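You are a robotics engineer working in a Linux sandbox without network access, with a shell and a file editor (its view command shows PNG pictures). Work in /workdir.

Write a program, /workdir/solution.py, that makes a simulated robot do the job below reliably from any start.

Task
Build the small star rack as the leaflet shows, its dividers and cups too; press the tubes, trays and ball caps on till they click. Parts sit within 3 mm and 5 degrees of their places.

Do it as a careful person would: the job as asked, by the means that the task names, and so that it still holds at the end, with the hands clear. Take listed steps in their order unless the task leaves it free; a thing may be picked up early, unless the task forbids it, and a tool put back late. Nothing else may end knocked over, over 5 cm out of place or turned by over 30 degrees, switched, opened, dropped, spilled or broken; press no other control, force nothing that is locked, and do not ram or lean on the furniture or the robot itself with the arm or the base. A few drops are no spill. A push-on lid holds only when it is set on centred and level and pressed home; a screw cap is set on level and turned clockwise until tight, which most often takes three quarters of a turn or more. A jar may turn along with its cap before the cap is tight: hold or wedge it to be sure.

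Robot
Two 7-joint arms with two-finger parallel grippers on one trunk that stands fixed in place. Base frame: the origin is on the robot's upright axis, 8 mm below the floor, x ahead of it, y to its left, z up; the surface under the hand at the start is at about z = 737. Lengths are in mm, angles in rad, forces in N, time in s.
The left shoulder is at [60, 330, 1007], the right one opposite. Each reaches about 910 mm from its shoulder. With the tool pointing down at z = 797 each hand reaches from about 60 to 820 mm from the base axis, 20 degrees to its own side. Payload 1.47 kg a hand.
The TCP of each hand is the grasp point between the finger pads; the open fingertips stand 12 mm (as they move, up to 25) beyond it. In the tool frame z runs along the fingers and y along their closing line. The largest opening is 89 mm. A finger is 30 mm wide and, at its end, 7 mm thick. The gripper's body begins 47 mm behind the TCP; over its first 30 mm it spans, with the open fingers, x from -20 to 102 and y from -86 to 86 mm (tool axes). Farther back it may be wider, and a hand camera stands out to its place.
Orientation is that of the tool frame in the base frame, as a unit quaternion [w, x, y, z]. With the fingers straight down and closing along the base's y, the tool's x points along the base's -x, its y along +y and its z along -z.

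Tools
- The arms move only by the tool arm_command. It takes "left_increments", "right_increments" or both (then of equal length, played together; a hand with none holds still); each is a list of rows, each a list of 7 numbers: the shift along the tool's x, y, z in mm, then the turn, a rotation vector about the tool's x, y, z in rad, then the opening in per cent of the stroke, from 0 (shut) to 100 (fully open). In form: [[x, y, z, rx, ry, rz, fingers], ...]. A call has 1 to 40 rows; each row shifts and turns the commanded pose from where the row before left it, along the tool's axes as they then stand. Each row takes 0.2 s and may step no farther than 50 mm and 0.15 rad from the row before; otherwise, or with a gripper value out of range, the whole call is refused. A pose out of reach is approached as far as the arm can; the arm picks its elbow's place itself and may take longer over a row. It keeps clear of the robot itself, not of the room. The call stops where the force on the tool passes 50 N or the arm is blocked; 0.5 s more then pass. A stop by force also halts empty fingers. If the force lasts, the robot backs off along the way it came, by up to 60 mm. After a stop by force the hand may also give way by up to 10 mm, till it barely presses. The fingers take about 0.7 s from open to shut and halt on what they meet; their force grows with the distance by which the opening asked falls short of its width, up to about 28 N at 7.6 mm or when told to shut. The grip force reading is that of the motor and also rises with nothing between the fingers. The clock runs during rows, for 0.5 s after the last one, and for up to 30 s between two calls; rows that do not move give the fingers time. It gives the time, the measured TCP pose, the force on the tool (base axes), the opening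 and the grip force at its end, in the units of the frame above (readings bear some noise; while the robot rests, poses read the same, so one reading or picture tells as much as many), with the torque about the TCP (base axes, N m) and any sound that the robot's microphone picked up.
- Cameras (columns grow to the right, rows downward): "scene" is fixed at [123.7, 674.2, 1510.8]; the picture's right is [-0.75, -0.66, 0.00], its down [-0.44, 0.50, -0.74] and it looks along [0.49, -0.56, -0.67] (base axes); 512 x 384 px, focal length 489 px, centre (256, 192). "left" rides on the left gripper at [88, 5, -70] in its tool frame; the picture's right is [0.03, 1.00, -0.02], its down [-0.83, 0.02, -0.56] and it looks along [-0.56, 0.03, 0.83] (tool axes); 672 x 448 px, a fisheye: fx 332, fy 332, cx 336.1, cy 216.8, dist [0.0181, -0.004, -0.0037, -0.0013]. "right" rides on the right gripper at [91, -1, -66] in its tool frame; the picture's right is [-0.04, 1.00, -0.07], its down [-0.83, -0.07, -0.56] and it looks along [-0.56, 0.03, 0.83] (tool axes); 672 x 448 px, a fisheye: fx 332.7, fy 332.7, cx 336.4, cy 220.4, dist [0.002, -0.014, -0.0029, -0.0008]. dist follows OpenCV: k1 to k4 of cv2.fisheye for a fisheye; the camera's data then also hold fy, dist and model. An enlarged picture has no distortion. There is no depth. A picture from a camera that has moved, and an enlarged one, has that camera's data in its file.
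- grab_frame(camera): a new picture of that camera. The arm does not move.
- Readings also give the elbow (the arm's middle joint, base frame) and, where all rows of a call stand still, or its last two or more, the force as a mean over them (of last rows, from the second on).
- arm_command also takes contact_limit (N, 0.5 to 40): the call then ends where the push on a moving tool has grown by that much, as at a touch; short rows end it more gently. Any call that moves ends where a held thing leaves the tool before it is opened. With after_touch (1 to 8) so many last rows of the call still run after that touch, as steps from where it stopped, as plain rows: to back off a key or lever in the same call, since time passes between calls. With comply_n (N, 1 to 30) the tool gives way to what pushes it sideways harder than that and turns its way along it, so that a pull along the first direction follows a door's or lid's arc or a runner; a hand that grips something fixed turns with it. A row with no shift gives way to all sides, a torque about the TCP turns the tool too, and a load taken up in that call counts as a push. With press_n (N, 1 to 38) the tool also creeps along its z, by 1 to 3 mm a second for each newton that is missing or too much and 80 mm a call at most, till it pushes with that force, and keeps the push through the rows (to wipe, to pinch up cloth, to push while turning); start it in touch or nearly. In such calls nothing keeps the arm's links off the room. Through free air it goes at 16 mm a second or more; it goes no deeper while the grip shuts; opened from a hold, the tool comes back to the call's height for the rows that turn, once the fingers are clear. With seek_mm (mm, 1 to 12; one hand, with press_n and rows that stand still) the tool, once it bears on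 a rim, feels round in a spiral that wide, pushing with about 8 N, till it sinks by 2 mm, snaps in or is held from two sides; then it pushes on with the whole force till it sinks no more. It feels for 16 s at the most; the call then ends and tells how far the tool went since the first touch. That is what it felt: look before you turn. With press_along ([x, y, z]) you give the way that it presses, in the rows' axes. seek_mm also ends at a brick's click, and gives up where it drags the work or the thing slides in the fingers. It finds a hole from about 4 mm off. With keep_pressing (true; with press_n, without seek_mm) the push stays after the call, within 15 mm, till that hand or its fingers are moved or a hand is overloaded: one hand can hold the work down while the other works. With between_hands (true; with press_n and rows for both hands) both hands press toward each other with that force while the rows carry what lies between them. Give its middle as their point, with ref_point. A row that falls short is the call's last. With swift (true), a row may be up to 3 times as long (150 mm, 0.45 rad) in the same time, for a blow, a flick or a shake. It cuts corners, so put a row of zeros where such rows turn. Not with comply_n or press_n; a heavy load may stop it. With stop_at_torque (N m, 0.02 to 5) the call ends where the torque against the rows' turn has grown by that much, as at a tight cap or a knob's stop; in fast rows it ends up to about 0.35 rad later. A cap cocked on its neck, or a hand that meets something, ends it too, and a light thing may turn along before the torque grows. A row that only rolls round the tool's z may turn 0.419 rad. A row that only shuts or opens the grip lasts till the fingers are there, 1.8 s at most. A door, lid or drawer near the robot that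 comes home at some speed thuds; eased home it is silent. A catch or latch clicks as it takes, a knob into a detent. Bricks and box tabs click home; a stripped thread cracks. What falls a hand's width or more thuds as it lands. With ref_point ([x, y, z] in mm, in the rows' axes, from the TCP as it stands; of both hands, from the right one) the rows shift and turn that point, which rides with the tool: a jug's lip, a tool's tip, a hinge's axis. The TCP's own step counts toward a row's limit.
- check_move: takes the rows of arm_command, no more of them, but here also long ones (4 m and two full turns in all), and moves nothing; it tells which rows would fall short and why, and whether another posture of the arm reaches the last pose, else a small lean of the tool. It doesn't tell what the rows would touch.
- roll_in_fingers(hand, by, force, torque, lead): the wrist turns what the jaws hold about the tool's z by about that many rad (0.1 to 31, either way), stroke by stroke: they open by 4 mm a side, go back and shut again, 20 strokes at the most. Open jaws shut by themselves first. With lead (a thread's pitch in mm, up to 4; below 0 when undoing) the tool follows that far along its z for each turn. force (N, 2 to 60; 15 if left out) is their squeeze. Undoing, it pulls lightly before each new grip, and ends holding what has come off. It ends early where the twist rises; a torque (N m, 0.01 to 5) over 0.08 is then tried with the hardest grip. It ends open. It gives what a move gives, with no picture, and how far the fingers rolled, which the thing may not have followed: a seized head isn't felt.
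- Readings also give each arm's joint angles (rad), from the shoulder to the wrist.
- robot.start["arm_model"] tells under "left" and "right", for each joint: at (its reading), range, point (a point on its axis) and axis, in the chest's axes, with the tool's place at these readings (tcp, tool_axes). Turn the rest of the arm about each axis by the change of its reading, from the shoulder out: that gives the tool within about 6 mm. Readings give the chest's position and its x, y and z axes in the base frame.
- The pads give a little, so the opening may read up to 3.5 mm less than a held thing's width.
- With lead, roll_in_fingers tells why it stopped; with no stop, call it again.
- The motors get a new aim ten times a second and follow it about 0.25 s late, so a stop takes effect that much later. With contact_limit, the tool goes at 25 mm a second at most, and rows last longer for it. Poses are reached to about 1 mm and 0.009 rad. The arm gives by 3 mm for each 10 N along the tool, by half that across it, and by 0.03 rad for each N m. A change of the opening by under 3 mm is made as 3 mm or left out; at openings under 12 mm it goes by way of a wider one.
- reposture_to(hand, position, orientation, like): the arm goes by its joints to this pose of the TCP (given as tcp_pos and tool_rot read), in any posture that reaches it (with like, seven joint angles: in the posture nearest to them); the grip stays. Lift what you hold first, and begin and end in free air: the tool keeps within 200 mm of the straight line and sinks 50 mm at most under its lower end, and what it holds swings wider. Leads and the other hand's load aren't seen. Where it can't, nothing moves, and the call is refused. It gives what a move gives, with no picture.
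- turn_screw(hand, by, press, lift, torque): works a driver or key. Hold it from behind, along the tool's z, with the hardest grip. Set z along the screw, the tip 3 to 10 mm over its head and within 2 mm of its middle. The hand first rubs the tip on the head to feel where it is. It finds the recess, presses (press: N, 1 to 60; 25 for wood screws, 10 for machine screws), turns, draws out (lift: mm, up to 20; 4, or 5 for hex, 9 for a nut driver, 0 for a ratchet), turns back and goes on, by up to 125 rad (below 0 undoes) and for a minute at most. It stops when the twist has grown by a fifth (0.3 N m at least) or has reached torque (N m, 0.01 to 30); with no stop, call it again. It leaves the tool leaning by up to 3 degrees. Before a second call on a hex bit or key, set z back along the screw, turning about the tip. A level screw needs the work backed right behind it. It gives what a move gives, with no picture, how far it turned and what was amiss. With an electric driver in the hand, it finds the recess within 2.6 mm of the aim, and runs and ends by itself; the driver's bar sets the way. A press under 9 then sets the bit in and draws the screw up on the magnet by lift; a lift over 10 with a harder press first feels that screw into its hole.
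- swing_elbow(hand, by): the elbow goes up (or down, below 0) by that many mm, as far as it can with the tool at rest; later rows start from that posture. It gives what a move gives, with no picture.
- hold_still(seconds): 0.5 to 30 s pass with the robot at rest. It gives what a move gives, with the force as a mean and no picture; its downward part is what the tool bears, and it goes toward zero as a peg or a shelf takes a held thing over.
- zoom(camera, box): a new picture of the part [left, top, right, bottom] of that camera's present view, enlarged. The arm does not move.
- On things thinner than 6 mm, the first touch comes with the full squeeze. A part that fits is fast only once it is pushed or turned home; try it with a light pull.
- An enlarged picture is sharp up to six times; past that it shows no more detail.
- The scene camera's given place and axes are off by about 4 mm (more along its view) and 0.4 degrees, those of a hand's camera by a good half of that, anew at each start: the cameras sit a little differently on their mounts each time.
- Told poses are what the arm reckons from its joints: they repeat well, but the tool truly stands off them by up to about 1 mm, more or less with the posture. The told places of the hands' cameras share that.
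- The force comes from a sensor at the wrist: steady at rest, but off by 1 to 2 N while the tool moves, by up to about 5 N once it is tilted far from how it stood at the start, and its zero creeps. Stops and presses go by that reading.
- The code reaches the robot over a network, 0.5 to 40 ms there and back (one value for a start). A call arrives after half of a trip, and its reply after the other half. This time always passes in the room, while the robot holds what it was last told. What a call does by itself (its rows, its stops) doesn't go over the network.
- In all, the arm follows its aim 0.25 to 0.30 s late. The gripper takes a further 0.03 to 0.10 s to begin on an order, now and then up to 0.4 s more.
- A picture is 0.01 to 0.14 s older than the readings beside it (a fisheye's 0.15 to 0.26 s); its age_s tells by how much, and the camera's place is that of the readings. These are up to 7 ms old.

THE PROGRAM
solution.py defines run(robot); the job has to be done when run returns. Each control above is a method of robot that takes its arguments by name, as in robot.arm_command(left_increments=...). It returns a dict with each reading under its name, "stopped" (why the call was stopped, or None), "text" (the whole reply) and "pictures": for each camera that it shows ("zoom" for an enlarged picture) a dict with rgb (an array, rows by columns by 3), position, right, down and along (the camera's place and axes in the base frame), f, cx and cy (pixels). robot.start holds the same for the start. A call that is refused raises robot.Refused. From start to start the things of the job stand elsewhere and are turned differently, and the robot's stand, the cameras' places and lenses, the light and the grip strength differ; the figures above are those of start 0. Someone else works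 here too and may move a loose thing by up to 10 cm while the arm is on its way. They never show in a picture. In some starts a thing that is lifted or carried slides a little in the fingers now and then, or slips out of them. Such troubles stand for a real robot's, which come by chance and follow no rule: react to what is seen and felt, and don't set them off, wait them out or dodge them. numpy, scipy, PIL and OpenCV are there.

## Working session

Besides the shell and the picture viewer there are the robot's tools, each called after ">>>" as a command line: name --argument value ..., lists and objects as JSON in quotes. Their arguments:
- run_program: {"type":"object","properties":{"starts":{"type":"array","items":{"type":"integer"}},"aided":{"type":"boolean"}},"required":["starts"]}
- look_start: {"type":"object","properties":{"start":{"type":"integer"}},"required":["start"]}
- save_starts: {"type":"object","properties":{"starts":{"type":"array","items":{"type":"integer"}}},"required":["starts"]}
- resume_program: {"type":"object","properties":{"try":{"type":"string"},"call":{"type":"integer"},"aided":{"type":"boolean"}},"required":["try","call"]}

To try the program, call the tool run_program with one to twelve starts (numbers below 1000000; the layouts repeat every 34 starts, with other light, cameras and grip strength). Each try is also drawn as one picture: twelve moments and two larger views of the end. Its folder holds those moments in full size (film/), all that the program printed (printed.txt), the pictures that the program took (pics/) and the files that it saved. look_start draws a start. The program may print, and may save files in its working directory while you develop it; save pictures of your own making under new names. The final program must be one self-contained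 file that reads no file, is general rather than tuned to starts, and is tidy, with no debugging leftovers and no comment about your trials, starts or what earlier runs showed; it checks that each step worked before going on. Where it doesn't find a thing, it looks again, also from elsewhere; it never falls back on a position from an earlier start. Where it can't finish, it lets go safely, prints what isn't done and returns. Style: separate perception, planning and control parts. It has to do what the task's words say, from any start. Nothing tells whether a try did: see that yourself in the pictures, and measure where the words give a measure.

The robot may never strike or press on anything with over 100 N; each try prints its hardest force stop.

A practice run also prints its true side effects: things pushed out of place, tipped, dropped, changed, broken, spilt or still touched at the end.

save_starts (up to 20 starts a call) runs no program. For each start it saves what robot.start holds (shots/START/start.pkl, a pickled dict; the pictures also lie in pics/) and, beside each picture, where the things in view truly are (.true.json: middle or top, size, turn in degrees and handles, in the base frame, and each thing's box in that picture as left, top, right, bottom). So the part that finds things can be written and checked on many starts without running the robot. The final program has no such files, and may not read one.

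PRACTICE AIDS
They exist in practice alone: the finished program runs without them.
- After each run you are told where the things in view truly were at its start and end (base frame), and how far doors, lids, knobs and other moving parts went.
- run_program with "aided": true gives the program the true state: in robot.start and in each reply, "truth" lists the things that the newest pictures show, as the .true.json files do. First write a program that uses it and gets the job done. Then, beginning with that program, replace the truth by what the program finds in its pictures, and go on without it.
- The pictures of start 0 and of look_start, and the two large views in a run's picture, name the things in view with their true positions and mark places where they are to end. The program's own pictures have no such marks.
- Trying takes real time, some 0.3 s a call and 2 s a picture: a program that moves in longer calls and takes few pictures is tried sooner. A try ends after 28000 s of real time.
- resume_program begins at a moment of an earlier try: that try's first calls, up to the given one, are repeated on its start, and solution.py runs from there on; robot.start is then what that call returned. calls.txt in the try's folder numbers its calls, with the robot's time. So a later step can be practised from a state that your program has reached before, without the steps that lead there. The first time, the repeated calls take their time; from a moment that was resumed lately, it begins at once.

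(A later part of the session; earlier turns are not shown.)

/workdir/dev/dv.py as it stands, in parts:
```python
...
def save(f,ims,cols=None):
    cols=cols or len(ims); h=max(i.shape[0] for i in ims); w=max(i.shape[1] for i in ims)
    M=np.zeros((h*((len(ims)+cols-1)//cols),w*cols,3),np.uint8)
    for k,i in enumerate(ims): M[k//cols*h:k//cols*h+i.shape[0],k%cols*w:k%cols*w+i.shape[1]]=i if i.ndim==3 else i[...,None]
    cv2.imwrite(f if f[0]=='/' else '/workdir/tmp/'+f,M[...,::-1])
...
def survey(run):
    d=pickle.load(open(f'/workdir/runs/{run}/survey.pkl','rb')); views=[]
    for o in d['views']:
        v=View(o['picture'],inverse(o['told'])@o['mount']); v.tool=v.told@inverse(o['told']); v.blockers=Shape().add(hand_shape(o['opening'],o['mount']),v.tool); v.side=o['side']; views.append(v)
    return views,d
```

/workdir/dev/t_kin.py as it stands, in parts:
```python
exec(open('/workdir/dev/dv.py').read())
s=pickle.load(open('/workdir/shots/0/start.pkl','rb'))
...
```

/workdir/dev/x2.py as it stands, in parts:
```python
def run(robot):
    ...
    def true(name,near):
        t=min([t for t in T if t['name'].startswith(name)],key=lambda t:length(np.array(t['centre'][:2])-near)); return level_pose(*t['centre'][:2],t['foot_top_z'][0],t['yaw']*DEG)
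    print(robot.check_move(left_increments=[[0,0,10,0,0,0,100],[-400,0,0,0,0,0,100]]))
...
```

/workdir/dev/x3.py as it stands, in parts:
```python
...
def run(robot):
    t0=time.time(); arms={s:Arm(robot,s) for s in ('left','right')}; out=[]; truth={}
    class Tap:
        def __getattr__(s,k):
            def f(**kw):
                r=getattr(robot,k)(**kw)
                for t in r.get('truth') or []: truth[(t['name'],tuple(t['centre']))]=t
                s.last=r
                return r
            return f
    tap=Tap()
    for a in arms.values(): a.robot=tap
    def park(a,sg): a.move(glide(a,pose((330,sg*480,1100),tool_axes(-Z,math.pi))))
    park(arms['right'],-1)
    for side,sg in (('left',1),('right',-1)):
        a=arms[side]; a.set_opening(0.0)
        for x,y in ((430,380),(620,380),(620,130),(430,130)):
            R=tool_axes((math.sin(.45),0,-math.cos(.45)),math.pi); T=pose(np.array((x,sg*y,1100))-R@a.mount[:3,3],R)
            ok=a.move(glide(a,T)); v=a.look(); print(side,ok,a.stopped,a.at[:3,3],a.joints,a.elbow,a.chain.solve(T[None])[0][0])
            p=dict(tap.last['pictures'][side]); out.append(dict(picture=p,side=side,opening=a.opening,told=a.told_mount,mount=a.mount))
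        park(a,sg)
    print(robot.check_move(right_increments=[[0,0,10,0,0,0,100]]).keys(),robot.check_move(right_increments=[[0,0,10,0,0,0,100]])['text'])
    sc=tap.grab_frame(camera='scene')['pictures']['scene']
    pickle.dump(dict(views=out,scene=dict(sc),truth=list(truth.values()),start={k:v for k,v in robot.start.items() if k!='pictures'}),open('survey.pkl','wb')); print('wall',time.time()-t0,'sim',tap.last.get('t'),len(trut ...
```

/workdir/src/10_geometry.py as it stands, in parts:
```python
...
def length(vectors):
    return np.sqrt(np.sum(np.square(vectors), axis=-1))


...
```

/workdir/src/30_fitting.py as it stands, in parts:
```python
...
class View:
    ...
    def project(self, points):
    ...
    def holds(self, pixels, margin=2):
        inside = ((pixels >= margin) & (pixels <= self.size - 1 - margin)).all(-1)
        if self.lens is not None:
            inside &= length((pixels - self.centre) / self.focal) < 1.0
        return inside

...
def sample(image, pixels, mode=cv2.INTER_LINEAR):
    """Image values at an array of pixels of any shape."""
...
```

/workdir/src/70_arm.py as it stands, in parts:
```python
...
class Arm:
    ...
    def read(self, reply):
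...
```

View /workdir/tmp/a.png

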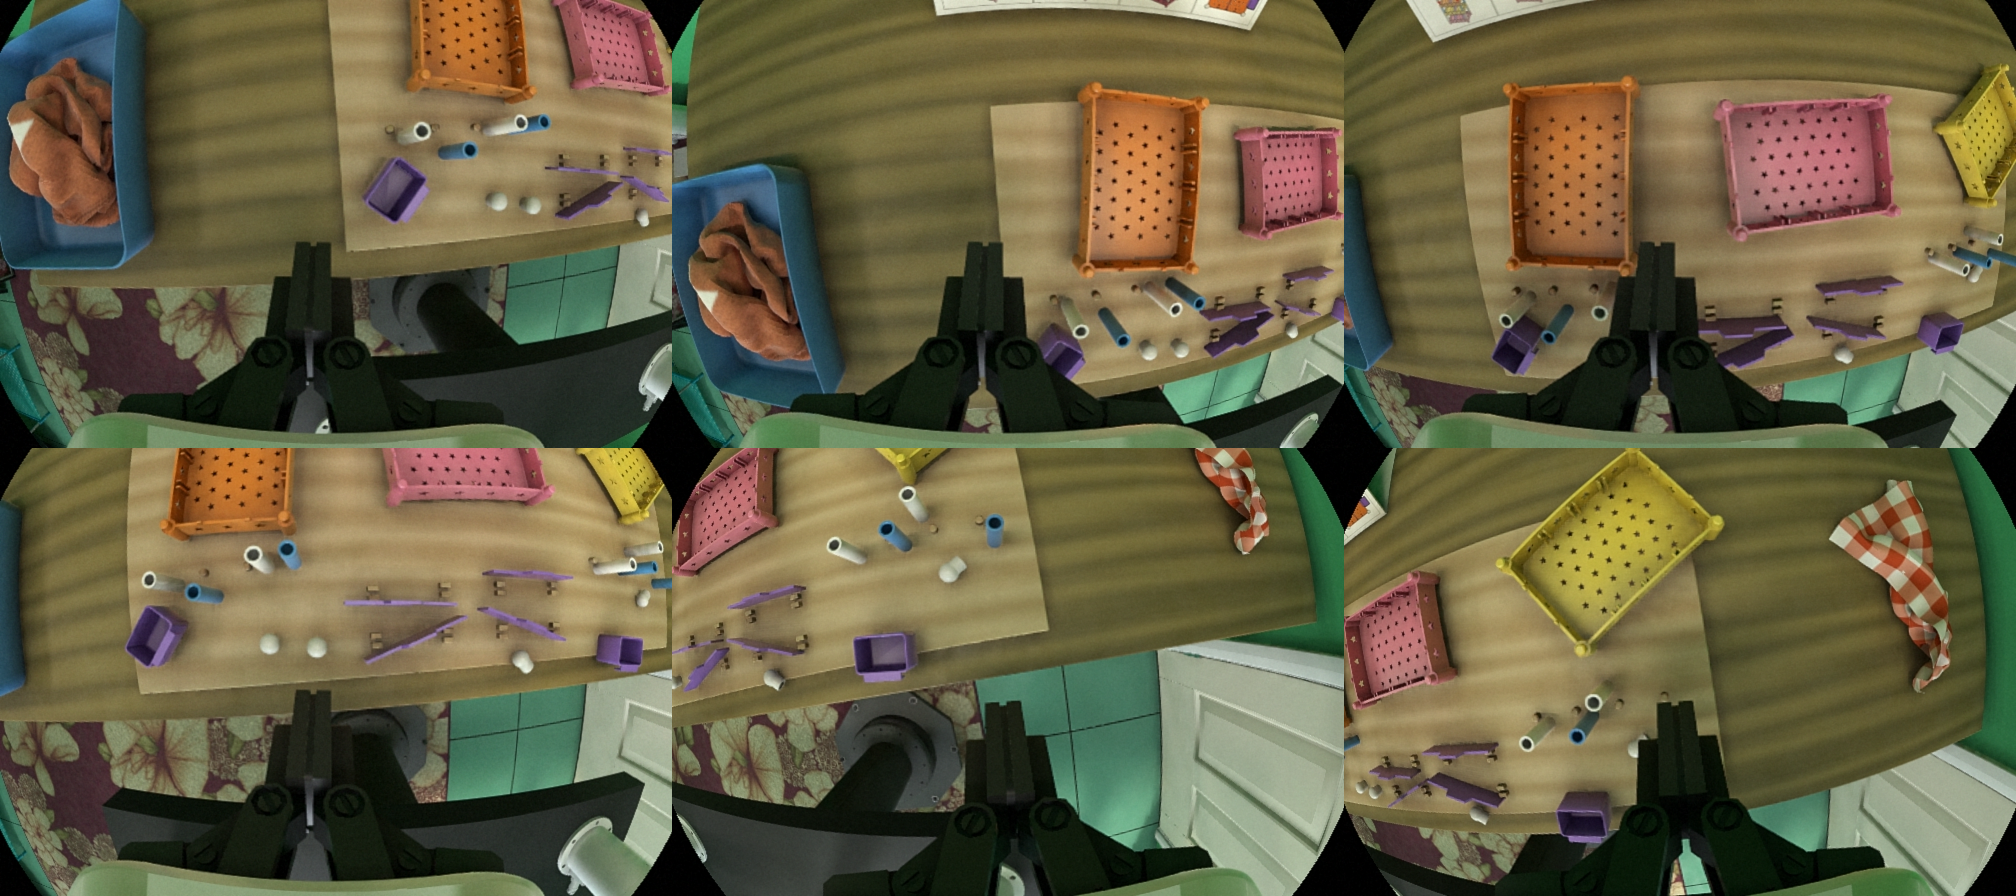

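```bash
cd /workdir; sed -i 's/a=arms\[side\]; a.set_opening(0.0)/a=arms[side]/; s/((430,380),(620,380),(620,130),(430,130))/((400,340),(590,360),(590,120),(400,110))/; s/; print(side,ok,a.stopped.*$//; /check_move/d' dev/x3.py; cat src/*.py dev/x3.py > solution.py; grep -n "ok=a.move" dev/x3.py
```

```text
24:            ok=a.move(glide(a,T)); v=a.look()
```

>>> run_program --starts '[1,2,4,6,7,8,10,13,16,17,18,19]' --aided true

```text
start 1: the program ran to its end; ended at 30 s after 20 calls; force stops 0; side effects: none; picture: runs/010_start1/film.png
truly, at the start (base frame, mm): pink star tray middle [578.0, 114.0, 760.0], turned 132.0 degrees; purple divider middle [345.0, 175.0, 751.0], turned -159.0 degrees; purple divider middle [314.0, 188.0, 751.0], turned -173.0 degrees; purple divider middle [383.0, 46.0, 751.0], turned -12.0 degrees; purple divider middle [327.0, 31.0, 751.0], turned 157.0 degrees; purple hanging cup middle [312.0, 434.0, 753.0], turned -66.0 degrees; purple hanging cup middle [378.0, -210.0, 753.0], turned 135.0 degrees; yellow star tray middle [516.0, 456.0, 760.0], turned 84.0 degrees; orange star tray middle [621.0, -220.0, 756.0], turned 139.0 degrees; white tube middle [420.0, -75.0, 765.0], turned 23.0 degrees; white tube middle [375.0, 312.0, 765.0], turned 146.0 degrees; white tube middle [463.0, -173.0, 765.0], turned 89.0 degrees; white tube middle [421.0, -115.0, 765.0], turned -70.0 degrees; blue tube middle [368.0, 403.0, 765.0], turned 36.0 degrees; blue tube middle [358.0, 482.0, 765.0], turned 158.0 degrees; blue tube middle [357.0, 376.0, 765.0], turned -19.0 degrees
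truly, at the end (base frame, mm): pink star tray middle [578.0, 114.0, 760.0], turned 132.0 degrees; purple divider middle [345.0, 175.0, 751.0], turned -159.0 degrees; purple divider middle [314.0, 188.0, 751.0], turned -173.0 degrees; purple divider middle [383.0, 46.0, 751.0], turned -12.0 degrees; purple divider middle [327.0, 31.0, 751.0], turned 157.0 degrees; purple hanging cup middle [312.0, 434.0, 753.0], turned -66.0 degrees; purple hanging cup middle [378.0, -210.0, 753.0], turned 135.0 degrees; yellow star tray middle [516.0, 456.0, 760.0], turned 84.0 degrees; orange star tray middle [621.0, -220.0, 756.0], turned 139.0 degrees; white tube middle [420.0, -75.0, 765.0], turned 23.0 degrees; white tube middle [375.0, 312.0, 765.0], turned 146.0 degrees; white tube middle [463.0, -173.0, 765.0], turned 89.0 degrees; white tube middle [421.0, -115.0, 765.0], turned -70.0 degrees; blue tube middle [368.0, 403.0, 765.0], turned 36.0 degrees; blue tube middle [358.0, 482.0, 765.0], turned 158.0 degrees; blue tube middle [357.0, 376.0, 765.0], turned -19.0 degrees
wall 32.161911964416504 sim None 16

start 2: the program ran to its end; ended at 32 s after 21 calls; force stops 0; side effects: none; picture: runs/010_start2/film.png
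truly, at the start (base frame, mm): pink star tray middle [625.0, -55.0, 769.0], turned -35.0 degrees; purple divider middle [449.0, 67.0, 761.0], turned 178.0 degrees; purple divider middle [402.0, 90.0, 761.0], turned -34.0 degrees; purple divider middle [443.0, -83.0, 761.0], turned 178.0 degrees; purple divider middle [393.0, -81.0, 761.0], turned -20.0 degrees; purple hanging cup middle [417.0, 312.0, 762.0], turned -54.0 degrees; purple hanging cup middle [394.0, -324.0, 762.0], turned -93.0 degrees; yellow star tray middle [611.0, 317.0, 766.0], turned 78.0 degrees; orange star tray middle [636.0, -310.0, 769.0], turned 48.0 degrees; white tube middle [457.0, -289.0, 774.0], turned 169.0 degrees; white tube middle [453.0, -367.0, 774.0], turned 72.0 degrees; white tube middle [507.0, 294.0, 774.0], turned 162.0 degrees; white tube middle [492.0, -251.0, 774.0], turned 161.0 degrees; blue tube middle [476.0, -179.0, 774.0], turned 63.0 degrees; blue tube middle [497.0, 357.0, 774.0], turned -47.0 degrees; blue tube middle [468.0, 175.0, 774.0], turned 75.0 degrees
truly, at the end (base frame, mm): pink star tray middle [625.0, -55.0, 769.0], turned -35.0 degrees; purple divider middle [449.0, 67.0, 761.0], turned 178.0 degrees; purple divider middle [402.0, 90.0, 761.0], turned -34.0 degrees; purple divider middle [443.0, -83.0, 761.0], turned 178.0 degrees; purple divider middle [393.0, -81.0, 761.0], turned -20.0 degrees; purple hanging cup middle [417.0, 312.0, 762.0], turned -54.0 degrees; purple hanging cup middle [394.0, -324.0, 762.0], turned -93.0 degrees; yellow star tray middle [611.0, 317.0, 766.0], turned 78.0 degrees; orange star tray middle [636.0, -310.0, 769.0], turned 48.0 degrees; white tube middle [457.0, -289.0, 774.0], turned 169.0 degrees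; white tube middle [453.0, -367.0, 774.0], turned 72.0 degrees; white tube middle [507.0, 294.0, 774.0], turned 162.0 degrees; white tube middle [492.0, -251.0, 774.0], turned 161.0 degrees; blue tube middle [476.0, -179.0, 774.0], turned 63.0 degrees; blue tube middle [497.0, 357.0, 774.0], turned -47.0 degrees; blue tube middle [468.0, 175.0, 774.0], turned 75.0 degrees
wall 32.40597200393677 sim None 16

start 4: the program ran to its end; ended at 33 s after 22 calls; force stops 0; side effects: none; picture: runs/010_start4/film.png
truly, at the start (base frame, mm): pink star tray middle [537.0, -95.0, 768.0], turned -173.0 degrees; purple divider middle [343.0, -20.0, 764.0], turned 159.0 degrees; purple divider middle [308.0, -15.0, 764.0], turned 177.0 degrees; purple divider middle [309.0, -177.0, 764.0], turned 177.0 degrees; purple divider middle [280.0, -166.0, 764.0], turned 175.0 degrees; purple hanging cup middle [330.0, 268.0, 765.0], turned -86.0 degrees; purple hanging cup middle [281.0, -447.0, 765.0], turned -93.0 degrees; yellow star tray middle [495.0, -400.0, 772.0], turned -39.0 degrees; orange star tray middle [530.0, 142.0, 772.0], turned -98.0 degrees; white tube middle [365.0, -333.0, 777.0], turned 25.0 degrees; white tube middle [339.0, -382.0, 777.0], turned 67.0 degrees; white tube middle [383.0, 219.0, 777.0], turned -92.0 degrees; white tube middle [405.0, 246.0, 777.0], turned 122.0 degrees; blue tube middle [353.0, -282.0, 777.0], turned -160.0 degrees; blue tube middle [375.0, 90.0, 777.0], turned -2.0 degrees; blue tube middle [380.0, 155.0, 777.0], turned -66.0 degrees
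truly, at the end (base frame, mm): pink star tray middle [537.0, -95.0, 768.0], turned -173.0 degrees; purple divider middle [343.0, -20.0, 764.0], turned 159.0 degrees; purple divider middle [308.0, -15.0, 764.0], turned 177.0 degrees; purple divider middle [309.0, -177.0, 764.0], turned 177.0 degrees; purple divider middle [280.0, -166.0, 764.0], turned 175.0 degrees; purple hanging cup middle [330.0, 268.0, 765.0], turned -86.0 degrees; purple hanging cup middle [281.0, -447.0, 765.0], turned -93.0 degrees; yellow star tray middle [495.0, -400.0, 772.0], turned -39.0 degrees; orange star tray middle [530.0, 142.0, 772.0], turned -98.0 degrees; white tube middle [365.0, -333.0, 777.0], turned 25.0 degrees; white tube middle [339.0, -382.0, 777.0], turned 67.0 degrees; white tube middle [383.0, 219.0, 777.0], turned -92.0 degrees; white tube middle [405.0, 246.0, 777.0], turned 122.0 degrees; blue tube middle [353.0, -282.0, 777.0], turned -160.0 degrees; blue tube middle [375.0, 90.0, 777.0], turned -2.0 degrees; blue tube middle [380.0, 155.0, 777.0], turned -66.0 degrees
wall 34.07757806777954 sim None 16

start 6: the program ran to its end; ended at 32 s after 20 calls; force stops 0; side effects: none; picture: runs/010_start6/film.png
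truly, at the start (base frame, mm): pink star tray middle [590.0, 2.0, 764.0], turned -121.0 degrees; purple divider middle [452.0, 121.0, 755.0], turned -38.0 degrees; purple divider middle [422.0, 134.0, 755.0], turned 143.0 degrees; purple divider middle [430.0, -27.0, 755.0], turned -137.0 degrees; purple divider middle [369.0, -26.0, 755.0], turned -173.0 degrees; purple hanging cup middle [669.0, 358.0, 757.0], turned -144.0 degrees; purple hanging cup middle [355.0, -264.0, 757.0], turned 13.0 degrees; yellow star tray middle [642.0, 221.0, 764.0], turned -179.0 degrees; orange star tray middle [613.0, -328.0, 760.0], turned 41.0 degrees; white tube middle [446.0, -317.0, 769.0], turned -141.0 degrees; white tube middle [526.0, 343.0, 769.0], turned -150.0 degrees; white tube middle [477.0, -124.0, 769.0], turned 56.0 degrees; white tube middle [545.0, 385.0, 769.0], turned 131.0 degrees; blue tube middle [443.0, -253.0, 769.0], turned -84.0 degrees; blue tube middle [508.0, 265.0, 769.0], turned -39.0 degrees; blue tube middle [505.0, 315.0, 769.0], turned -161.0 degrees
truly, at the end (base frame, mm): pink star tray middle [590.0, 2.0, 764.0], turned -121.0 degrees; purple divider middle [452.0, 121.0, 755.0], turned -38.0 degrees; purple divider middle [422.0, 134.0, 755.0], turned 143.0 degrees; purple divider middle [430.0, -27.0, 755.0], turned -137.0 degrees; purple divider middle [369.0, -26.0, 755.0], turned -173.0 degrees; purple hanging cup middle [669.0, 358.0, 757.0], turned -144.0 degrees; purple hanging cup middle [355.0, -264.0, 757.0], turned 13.0 degrees; yellow star tray middle [642.0, 221.0, 764.0], turned -179.0 degrees; orange star tray middle [613.0, -328.0, 760.0], turned 41.0 degrees; white tube middle [446.0, -317.0, 769.0], turned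 -141.0 degrees; white tube middle [526.0, 343.0, 769.0], turned -150.0 degrees; white tube middle [477.0, -124.0, 769.0], turned 56.0 degrees; white tube middle [545.0, 385.0, 769.0], turned 131.0 degrees; blue tube middle [443.0, -253.0, 769.0], turned -84.0 degrees; blue tube middle [508.0, 265.0, 769.0], turned -39.0 degrees; blue tube middle [505.0, 315.0, 769.0], turned -161.0 degrees
wall 28.414459943771362 sim None 16

start 7: the program ran to its end; ended at 32 s after 21 calls; force stops 0; side effects: none; picture: runs/010_start7/film.png
truly, at the start (base frame, mm): pink star tray middle [554.0, -228.0, 773.0], turned 162.0 degrees; purple divider middle [425.0, -94.0, 765.0], turned -27.0 degrees; purple divider middle [397.0, -69.0, 765.0], turned 173.0 degrees; purple divider middle [430.0, -224.0, 765.0], turned 173.0 degrees; purple divider middle [364.0, -233.0, 765.0], turned -5.0 degrees; purple hanging cup middle [416.0, 172.0, 766.0], turned -6.0 degrees; purple hanging cup middle [363.0, -416.0, 766.0], turned -66.0 degrees; yellow star tray middle [632.0, 73.0, 773.0], turned -11.0 degrees; orange star tray middle [619.0, -445.0, 773.0], turned 74.0 degrees; white tube middle [439.0, -466.0, 778.0], turned -143.0 degrees; white tube middle [519.0, 121.0, 778.0], turned 126.0 degrees; white tube middle [460.0, -335.0, 778.0], turned -161.0 degrees; white tube middle [503.0, 195.0, 778.0], turned -3.0 degrees; blue tube middle [412.0, -499.0, 778.0], turned 24.0 degrees; blue tube middle [487.0, 74.0, 778.0], turned -17.0 degrees; blue tube middle [468.0, -386.0, 778.0], turned -56.0 degrees
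truly, at the end (base frame, mm): pink star tray middle [554.0, -228.0, 773.0], turned 162.0 degrees; purple divider middle [425.0, -94.0, 765.0], turned -27.0 degrees; purple divider middle [397.0, -69.0, 765.0], turned 173.0 degrees; purple divider middle [430.0, -224.0, 765.0], turned 173.0 degrees; purple divider middle [364.0, -233.0, 765.0], turned -5.0 degrees; purple hanging cup middle [416.0, 172.0, 766.0], turned -6.0 degrees; purple hanging cup middle [363.0, -416.0, 766.0], turned -66.0 degrees; yellow star tray middle [632.0, 73.0, 773.0], turned -11.0 degrees; orange star tray middle [619.0, -445.0, 773.0], turned 74.0 degrees; white tube middle [439.0, -466.0, 778.0], turned -143.0 degrees; white tube middle [519.0, 121.0, 778.0], turned 126.0 degrees; white tube middle [460.0, -335.0, 778.0], turned -161.0 degrees; white tube middle [503.0, 195.0, 778.0], turned -3.0 degrees; blue tube middle [412.0, -499.0, 778.0], turned 24.0 degrees; blue tube middle [487.0, 74.0, 778.0], turned -17.0 degrees; blue tube middle [468.0, -386.0, 778.0], turned -56.0 degrees
wall 32.62250781059265 sim None 16

start 8: the program ran to its end; ended at 32 s after 21 calls; force stops 0; side effects: none; picture: runs/010_start8/film.png
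truly, at the start (base frame, mm): pink star tray middle [602.0, -37.0, 768.0], turned 177.0 degrees; purple divider middle [438.0, 2.0, 759.0], turned -31.0 degrees; purple divider middle [397.0, 18.0, 759.0], turned -29.0 degrees; purple divider middle [414.0, -149.0, 759.0], turned -47.0 degrees; purple divider middle [351.0, -120.0, 759.0], turned 163.0 degrees; purple hanging cup middle [420.0, 201.0, 761.0], turned 82.0 degrees; purple hanging cup middle [499.0, -451.0, 761.0], turned 104.0 degrees; yellow star tray middle [635.0, 185.0, 768.0], turned 68.0 degrees; orange star tray middle [641.0, -384.0, 764.0], turned -96.0 degrees; white tube middle [413.0, -410.0, 773.0], turned 177.0 degrees; white tube middle [515.0, 151.0, 773.0], turned 143.0 degrees; white tube middle [484.0, 232.0, 773.0], turned 48.0 degrees; white tube middle [447.0, -283.0, 773.0], turned -113.0 degrees; blue tube middle [456.0, -319.0, 773.0], turned -122.0 degrees; blue tube middle [525.0, 275.0, 773.0], turned -173.0 degrees; blue tube middle [438.0, -352.0, 773.0], turned -101.0 degrees
truly, at the end (base frame, mm): pink star tray middle [602.0, -37.0, 768.0], turned 177.0 degrees; purple divider middle [438.0, 2.0, 759.0], turned -31.0 degrees; purple divider middle [397.0, 18.0, 759.0], turned -29.0 degrees; purple divider middle [414.0, -149.0, 759.0], turned -47.0 degrees; purple divider middle [351.0, -120.0, 759.0], turned 163.0 degrees; purple hanging cup middle [420.0, 201.0, 761.0], turned 82.0 degrees; purple hanging cup middle [499.0, -451.0, 761.0], turned 104.0 degrees; yellow star tray middle [635.0, 185.0, 768.0], turned 68.0 degrees; orange star tray middle [641.0, -384.0, 764.0], turned -96.0 degrees; white tube middle [413.0, -410.0, 773.0], turned 177.0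 degrees; white tube middle [515.0, 151.0, 773.0], turned 143.0 degrees; white tube middle [484.0, 232.0, 773.0], turned 48.0 degrees; white tube middle [447.0, -283.0, 773.0], turned -113.0 degrees; blue tube middle [456.0, -319.0, 773.0], turned -122.0 degrees; blue tube middle [525.0, 275.0, 773.0], turned -173.0 degrees; blue tube middle [438.0, -352.0, 773.0], turned -101.0 degrees
wall 31.028874397277832 sim None 16

start 10: the program ran to its end; ended at 32 s after 21 calls; force stops 0; side effects: none; picture: runs/010_start10/film.png
truly, at the start (base frame, mm): pink star tray middle [551.0, -22.0, 773.0], turned -55.0 degrees; purple divider middle [399.0, 104.0, 764.0], turned 167.0 degrees; purple divider middle [361.0, 96.0, 764.0], turned 173.0 degrees; purple divider middle [375.0, -41.0, 764.0], turned 160.0 degrees; purple divider middle [330.0, -48.0, 764.0], turned 171.0 degrees; purple hanging cup middle [422.0, 336.0, 766.0], turned -2.0 degrees; purple hanging cup middle [306.0, -274.0, 766.0], turned -79.0 degrees; yellow star tray middle [568.0, 245.0, 773.0], turned -90.0 degrees; orange star tray middle [555.0, -348.0, 769.0], turned 18.0 degrees; white tube middle [427.0, -222.0, 778.0], turned 129.0 degrees; white tube middle [473.0, 336.0, 778.0], turned 174.0 degrees; white tube middle [414.0, -333.0, 778.0], turned 83.0 degrees; white tube middle [389.0, -186.0, 778.0], turned 94.0 degrees; blue tube middle [460.0, 271.0, 778.0], turned -77.0 degrees; blue tube middle [464.0, 307.0, 778.0], turned -14.0 degrees; blue tube middle [464.0, 175.0, 778.0], turned 113.0 degrees
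truly, at the end (base frame, mm): pink star tray middle [551.0, -22.0, 773.0], turned -55.0 degrees; purple divider middle [399.0, 104.0, 764.0], turned 167.0 degrees; purple divider middle [361.0, 96.0, 764.0], turned 173.0 degrees; purple divider middle [375.0, -41.0, 764.0], turned 160.0 degrees; purple divider middle [330.0, -48.0, 764.0], turned 171.0 degrees; purple hanging cup middle [422.0, 336.0, 766.0], turned -2.0 degrees; purple hanging cup middle [306.0, -274.0, 766.0], turned -79.0 degrees; yellow star tray middle [568.0, 245.0, 773.0], turned -90.0 degrees; orange star tray middle [555.0, -348.0, 769.0], turned 18.0 degrees; white tube middle [427.0, -222.0, 778.0], turned 129.0 degrees; white tube middle [473.0, 336.0, 778.0], turned 174.0 degrees; white tube middle [414.0, -333.0, 778.0], turned 83.0 degrees; white tube middle [389.0, -186.0, 778.0], turned 94.0 degrees; blue tube middle [460.0, 271.0, 778.0], turned -77.0 degrees; blue tube middle [464.0, 307.0, 778.0], turned -14.0 degrees; blue tube middle [464.0, 175.0, 778.0], turned 113.0 degrees
wall 28.992947578430176 sim None 16

start 13: the program ran to its end; ended at 31 s after 20 calls; force stops 0; side effects: none; picture: runs/010_start13/film.png
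truly, at the start (base frame, mm): pink star tray middle [600.0, 28.0, 763.0], turned -62.0 degrees; purple divider middle [436.0, 43.0, 754.0], turned -172.0 degrees; purple divider middle [371.0, 58.0, 754.0], turned -176.0 degrees; purple divider middle [426.0, -72.0, 754.0], turned 33.0 degrees; purple divider middle [368.0, -74.0, 754.0], turned -180.0 degrees; purple hanging cup middle [361.0, 303.0, 756.0], turned -84.0 degrees; purple hanging cup middle [417.0, -364.0, 756.0], turned -26.0 degrees; yellow star tray middle [603.0, 306.0, 763.0], turned 160.0 degrees; orange star tray middle [668.0, -293.0, 763.0], turned 129.0 degrees; white tube middle [493.0, -289.0, 768.0], turned 8.0 degrees; white tube middle [454.0, 245.0, 768.0], turned -126.0 degrees; white tube middle [440.0, 269.0, 768.0], turned 95.0 degrees; white tube middle [459.0, 336.0, 768.0], turned 48.0 degrees; blue tube middle [483.0, -179.0, 768.0], turned 139.0 degrees; blue tube middle [465.0, -248.0, 768.0], turned -38.0 degrees; blue tube middle [454.0, 165.0, 768.0], turned 24.0 degrees
truly, at the end (base frame, mm): pink star tray middle [600.0, 28.0, 763.0], turned -62.0 degrees; purple divider middle [436.0, 43.0, 754.0], turned -172.0 degrees; purple divider middle [371.0, 58.0, 754.0], turned -176.0 degrees; purple divider middle [426.0, -72.0, 754.0], turned 33.0 degrees; purple divider middle [368.0, -74.0, 754.0], turned -180.0 degrees; purple hanging cup middle [361.0, 303.0, 756.0], turned -84.0 degrees; purple hanging cup middle [417.0, -364.0, 756.0], turned -26.0 degrees; yellow star tray middle [603.0, 306.0, 763.0], turned 160.0 degrees; orange star tray middle [668.0, -293.0, 763.0], turned 129.0 degrees; white tube middle [493.0, -289.0, 768.0], turned 8.0 degrees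; white tube middle [454.0, 245.0, 768.0], turned -126.0 degrees; white tube middle [440.0, 269.0, 768.0], turned 95.0 degrees; white tube middle [459.0, 336.0, 768.0], turned 48.0 degrees; blue tube middle [483.0, -179.0, 768.0], turned 139.0 degrees; blue tube middle [465.0, -248.0, 768.0], turned -38.0 degrees; blue tube middle [454.0, 165.0, 768.0], turned 24.0 degrees
wall 32.10867166519165 sim None 16

start 16: the program ran to its end; ended at 31 s after 20 calls; force stops 0; side effects: none; picture: runs/010_start16/film.png
truly, at the start (base frame, mm): pink star tray middle [478.0, 32.0, 759.0], turned -91.0 degrees; purple divider middle [355.0, 108.0, 750.0], turned -143.0 degrees; purple divider middle [298.0, 99.0, 750.0], turned -180.0 degrees; purple divider middle [335.0, -50.0, 750.0], turned 4.0 degrees; purple divider middle [298.0, -51.0, 750.0], turned -180.0 degrees; purple hanging cup middle [457.0, 241.0, 752.0], turned 13.0 degrees; purple hanging cup middle [274.0, -352.0, 752.0], turned -150.0 degrees; yellow star tray middle [545.0, 340.0, 755.0], turned 122.0 degrees; orange star tray middle [574.0, -213.0, 755.0], turned -169.0 degrees; white tube middle [392.0, -234.0, 764.0], turned 36.0 degrees; white tube middle [380.0, -284.0, 764.0], turned -159.0 degrees; white tube middle [381.0, 334.0, 764.0], turned 90.0 degrees; white tube middle [368.0, 363.0, 764.0], turned 108.0 degrees; blue tube middle [370.0, -192.0, 764.0], turned -60.0 degrees; blue tube middle [368.0, 200.0, 764.0], turned 82.0 degrees; blue tube middle [402.0, 255.0, 764.0], turned 129.0 degrees
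truly, at the end (base frame, mm): pink star tray middle [478.0, 32.0, 759.0], turned -91.0 degrees; purple divider middle [355.0, 108.0, 750.0], turned -143.0 degrees; purple divider middle [298.0, 99.0, 750.0], turned -180.0 degrees; purple divider middle [335.0, -50.0, 750.0], turned 4.0 degrees; purple divider middle [298.0, -51.0, 750.0], turned -180.0 degrees; purple hanging cup middle [457.0, 241.0, 752.0], turned 13.0 degrees; purple hanging cup middle [274.0, -352.0, 752.0], turned -150.0 degrees; yellow star tray middle [545.0, 340.0, 755.0], turned 122.0 degrees; orange star tray middle [574.0, -213.0, 755.0], turned -169.0 degrees; white tube middle [392.0, -234.0, 764.0], turned 36.0 degrees; white tube middle [380.0, -284.0, 764.0], turned -159.0 degrees; white tube middle [381.0, 334.0, 764.0], turned 90.0 degrees; white tube middle [368.0, 363.0, 764.0], turned 108.0 degrees; blue tube middle [370.0, -192.0, 764.0], turned -60.0 degrees; blue tube middle [368.0, 200.0, 764.0], turned 82.0 degrees; blue tube middle [402.0, 255.0, 764.0], turned 129.0 degrees
wall 28.054376363754272 sim None 16

start 17: the program ran to its end; ended at 31 s after 20 calls; force stops 0; side effects: none; picture: runs/010_start17/film.png
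truly, at the start (base frame, mm): pink star tray middle [659.0, -124.0, 768.0], turned 25.0 degrees; purple divider middle [453.0, -23.0, 759.0], turned 176.0 degrees; purple divider middle [389.0, -35.0, 759.0], turned 179.0 degrees; purple divider middle [427.0, -148.0, 759.0], turned -178.0 degrees; purple divider middle [393.0, -162.0, 759.0], turned 176.0 degrees; purple hanging cup middle [427.0, 238.0, 761.0], turned 89.0 degrees; purple hanging cup middle [366.0, -484.0, 761.0], turned 127.0 degrees; yellow star tray middle [619.0, 169.0, 768.0], turned 85.0 degrees; orange star tray middle [622.0, -452.0, 764.0], turned 34.0 degrees; white tube middle [461.0, -312.0, 773.0], turned -177.0 degrees; white tube middle [515.0, 163.0, 773.0], turned -82.0 degrees; white tube middle [446.0, -439.0, 773.0], turned 42.0 degrees; white tube middle [457.0, -407.0, 773.0], turned 2.0 degrees; blue tube middle [480.0, -275.0, 773.0], turned 38.0 degrees; blue tube middle [500.0, 211.0, 773.0], turned 4.0 degrees; blue tube middle [514.0, 267.0, 773.0], turned -178.0 degrees
truly, at the end (base frame, mm): pink star tray middle [659.0, -124.0, 768.0], turned 25.0 degrees; purple divider middle [453.0, -23.0, 759.0], turned 176.0 degrees; purple divider middle [389.0, -35.0, 759.0], turned 179.0 degrees; purple divider middle [427.0, -148.0, 759.0], turned -178.0 degrees; purple divider middle [393.0, -162.0, 759.0], turned 176.0 degrees; purple hanging cup middle [427.0, 238.0, 761.0], turned 89.0 degrees; purple hanging cup middle [366.0, -484.0, 761.0], turned 127.0 degrees; yellow star tray middle [619.0, 169.0, 768.0], turned 85.0 degrees; orange star tray middle [622.0, -452.0, 764.0], turned 34.0 degrees; white tube middle [461.0, -312.0, 773.0], turned -177.0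 degrees; white tube middle [515.0, 163.0, 773.0], turned -82.0 degrees; white tube middle [446.0, -439.0, 773.0], turned 42.0 degrees; white tube middle [457.0, -407.0, 773.0], turned 2.0 degrees; blue tube middle [480.0, -275.0, 773.0], turned 38.0 degrees; blue tube middle [500.0, 211.0, 773.0], turned 4.0 degrees; blue tube middle [514.0, 267.0, 773.0], turned -178.0 degrees
wall 31.1347815990448 sim None 16

start 18: the program ran to its end; ended at 30 s after 20 calls; force stops 0; side effects: none; picture: runs/010_start18/film.png
truly, at the start (base frame, mm): pink star tray middle [602.0, -29.0, 768.0], turned 81.0 degrees; purple divider middle [388.0, 27.0, 760.0], turned 34.0 degrees; purple divider middle [338.0, 10.0, 760.0], turned -138.0 degrees; purple divider middle [413.0, -121.0, 760.0], turned -30.0 degrees; purple divider middle [360.0, -126.0, 760.0], turned 150.0 degrees; purple hanging cup middle [330.0, 109.0, 761.0], turned 177.0 degrees; purple hanging cup middle [364.0, -422.0, 761.0], turned 16.0 degrees; yellow star tray middle [606.0, -343.0, 768.0], turned 19.0 degrees; orange star tray middle [547.0, 251.0, 768.0], turned -38.0 degrees; white tube middle [429.0, 155.0, 773.0], turned -130.0 degrees; white tube middle [409.0, 187.0, 773.0], turned 86.0 degrees; white tube middle [472.0, -322.0, 773.0], turned 8.0 degrees; white tube middle [464.0, -269.0, 773.0], turned 174.0 degrees; blue tube middle [469.0, -237.0, 773.0], turned -14.0 degrees; blue tube middle [412.0, 304.0, 773.0], turned 121.0 degrees; blue tube middle [383.0, 237.0, 773.0], turned 72.0 degrees
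truly, at the end (base frame, mm): pink star tray middle [602.0, -29.0, 768.0], turned 81.0 degrees; purple divider middle [388.0, 27.0, 760.0], turned 34.0 degrees; purple divider middle [338.0, 10.0, 760.0], turned -138.0 degrees; purple divider middle [413.0, -121.0, 760.0], turned -30.0 degrees; purple divider middle [360.0, -126.0, 760.0], turned 150.0 degrees; purple hanging cup middle [330.0, 109.0, 761.0], turned 177.0 degrees; purple hanging cup middle [364.0, -422.0, 761.0], turned 16.0 degrees; yellow star tray middle [606.0, -343.0, 768.0], turned 19.0 degrees; orange star tray middle [547.0, 251.0, 768.0], turned -38.0 degrees; white tube middle [429.0, 155.0, 773.0], turned -130.0 degrees; white tube middle [409.0, 187.0, 773.0], turned 86.0 degrees; white tube middle [472.0, -322.0, 773.0], turned 8.0 degrees; white tube middle [464.0, -269.0, 773.0], turned 174.0 degrees; blue tube middle [469.0, -237.0, 773.0], turned -14.0 degrees; blue tube middle [412.0, 304.0, 773.0], turned 121.0 degrees; blue tube middle [383.0, 237.0, 773.0], turned 72.0 degrees
wall 30.915393114089966 sim None 16

start 19: the program ran to its end; ended at 32 s after 21 calls; force stops 0; side effects: none; picture: runs/010_start19/film.png
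truly, at the start (base frame, mm): pink star tray middle [683.0, -33.0, 770.0], turned 8.0 degrees; purple divider middle [515.0, 89.0, 761.0], turned 175.0 degrees; purple divider middle [465.0, 93.0, 761.0], turned 175.0 degrees; purple divider middle [502.0, -61.0, 761.0], turned 175.0 degrees; purple divider middle [473.0, -45.0, 761.0], turned 166.0 degrees; purple hanging cup middle [492.0, 345.0, 763.0], turned 173.0 degrees; purple hanging cup middle [410.0, -337.0, 763.0], turned -84.0 degrees; yellow star tray middle [709.0, 209.0, 770.0], turned 98.0 degrees; orange star tray middle [737.0, -242.0, 766.0], turned -71.0 degrees; white tube middle [515.0, -255.0, 775.0], turned 58.0 degrees; white tube middle [543.0, -264.0, 775.0], turned 174.0 degrees; white tube middle [562.0, 237.0, 775.0], turned 161.0 degrees; white tube middle [598.0, 345.0, 775.0], turned 83.0 degrees; blue tube middle [503.0, -194.0, 775.0], turned -81.0 degrees; blue tube middle [538.0, 206.0, 775.0], turned 107.0 degrees; blue tube middle [590.0, 298.0, 775.0], turned -142.0 degrees
truly, at the end (base frame, mm): pink star tray middle [683.0, -33.0, 770.0], turned 8.0 degrees; purple divider middle [515.0, 89.0, 761.0], turned 175.0 degrees; purple divider middle [465.0, 93.0, 761.0], turned 175.0 degrees; purple divider middle [502.0, -61.0, 761.0], turned 175.0 degrees; purple divider middle [473.0, -45.0, 761.0], turned 166.0 degrees; purple hanging cup middle [492.0, 345.0, 763.0], turned 173.0 degrees; purple hanging cup middle [410.0, -337.0, 763.0], turned -84.0 degrees; yellow star tray middle [709.0, 209.0, 770.0], turned 98.0 degrees; orange star tray middle [737.0, -242.0, 766.0], turned -71.0 degrees; white tube middle [515.0, -255.0, 775.0], turned 58.0 degrees; white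 tube middle [543.0, -264.0, 775.0], turned 174.0 degrees; white tube middle [562.0, 237.0, 775.0], turned 161.0 degrees; white tube middle [598.0, 345.0, 775.0], turned 83.0 degrees; blue tube middle [503.0, -194.0, 775.0], turned -81.0 degrees; blue tube middle [538.0, 206.0, 775.0], turned 107.0 degrees; blue tube middle [590.0, 298.0, 775.0], turned -142.0 degrees
wall 29.597355127334595 sim None 16
```

```bash
cd /workdir
cat > dev/t_ortho.py <<'E'
exec(open('/workdir/dev/dv.py').read())
ims=[]
for run in ['009_start0']+[f'010_start{k}' for k in (1,2,4,6,7,8,10,13,16,17,18,19)][:11]:
    views,d=survey(run); z=[t for t in d['truth'] if 'tube' in t['name']][0]['foot_top_z'][0]
    xs=np.arange(900,180,-2.);ys=np.arange(660,-660,-2.); P=np.dstack([*np.meshgrid(xs,ys,indexing='ij'),np.full((len(xs),len(ys)),z)])
    best=np.full(P.shape[:2],1e9); im=np.zeros(P.shape,np.uint8)
    for v in views:
        u=v.project(P); ok=v.holds(u)&(u[...,1]<265); dist=np.where(ok,length(P-v.eye),1e9); m=dist<best; im[m]=sample(v.rgb,u)[m]; best=np.minimum(best,dist)
    cv2.putText(im,run[9:],(5,20),0,.6,(255,255,255)); ims.append(im)
save('a.png',ims,3)
E
python dev/t_ortho.py
```

```text
(no output)
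```

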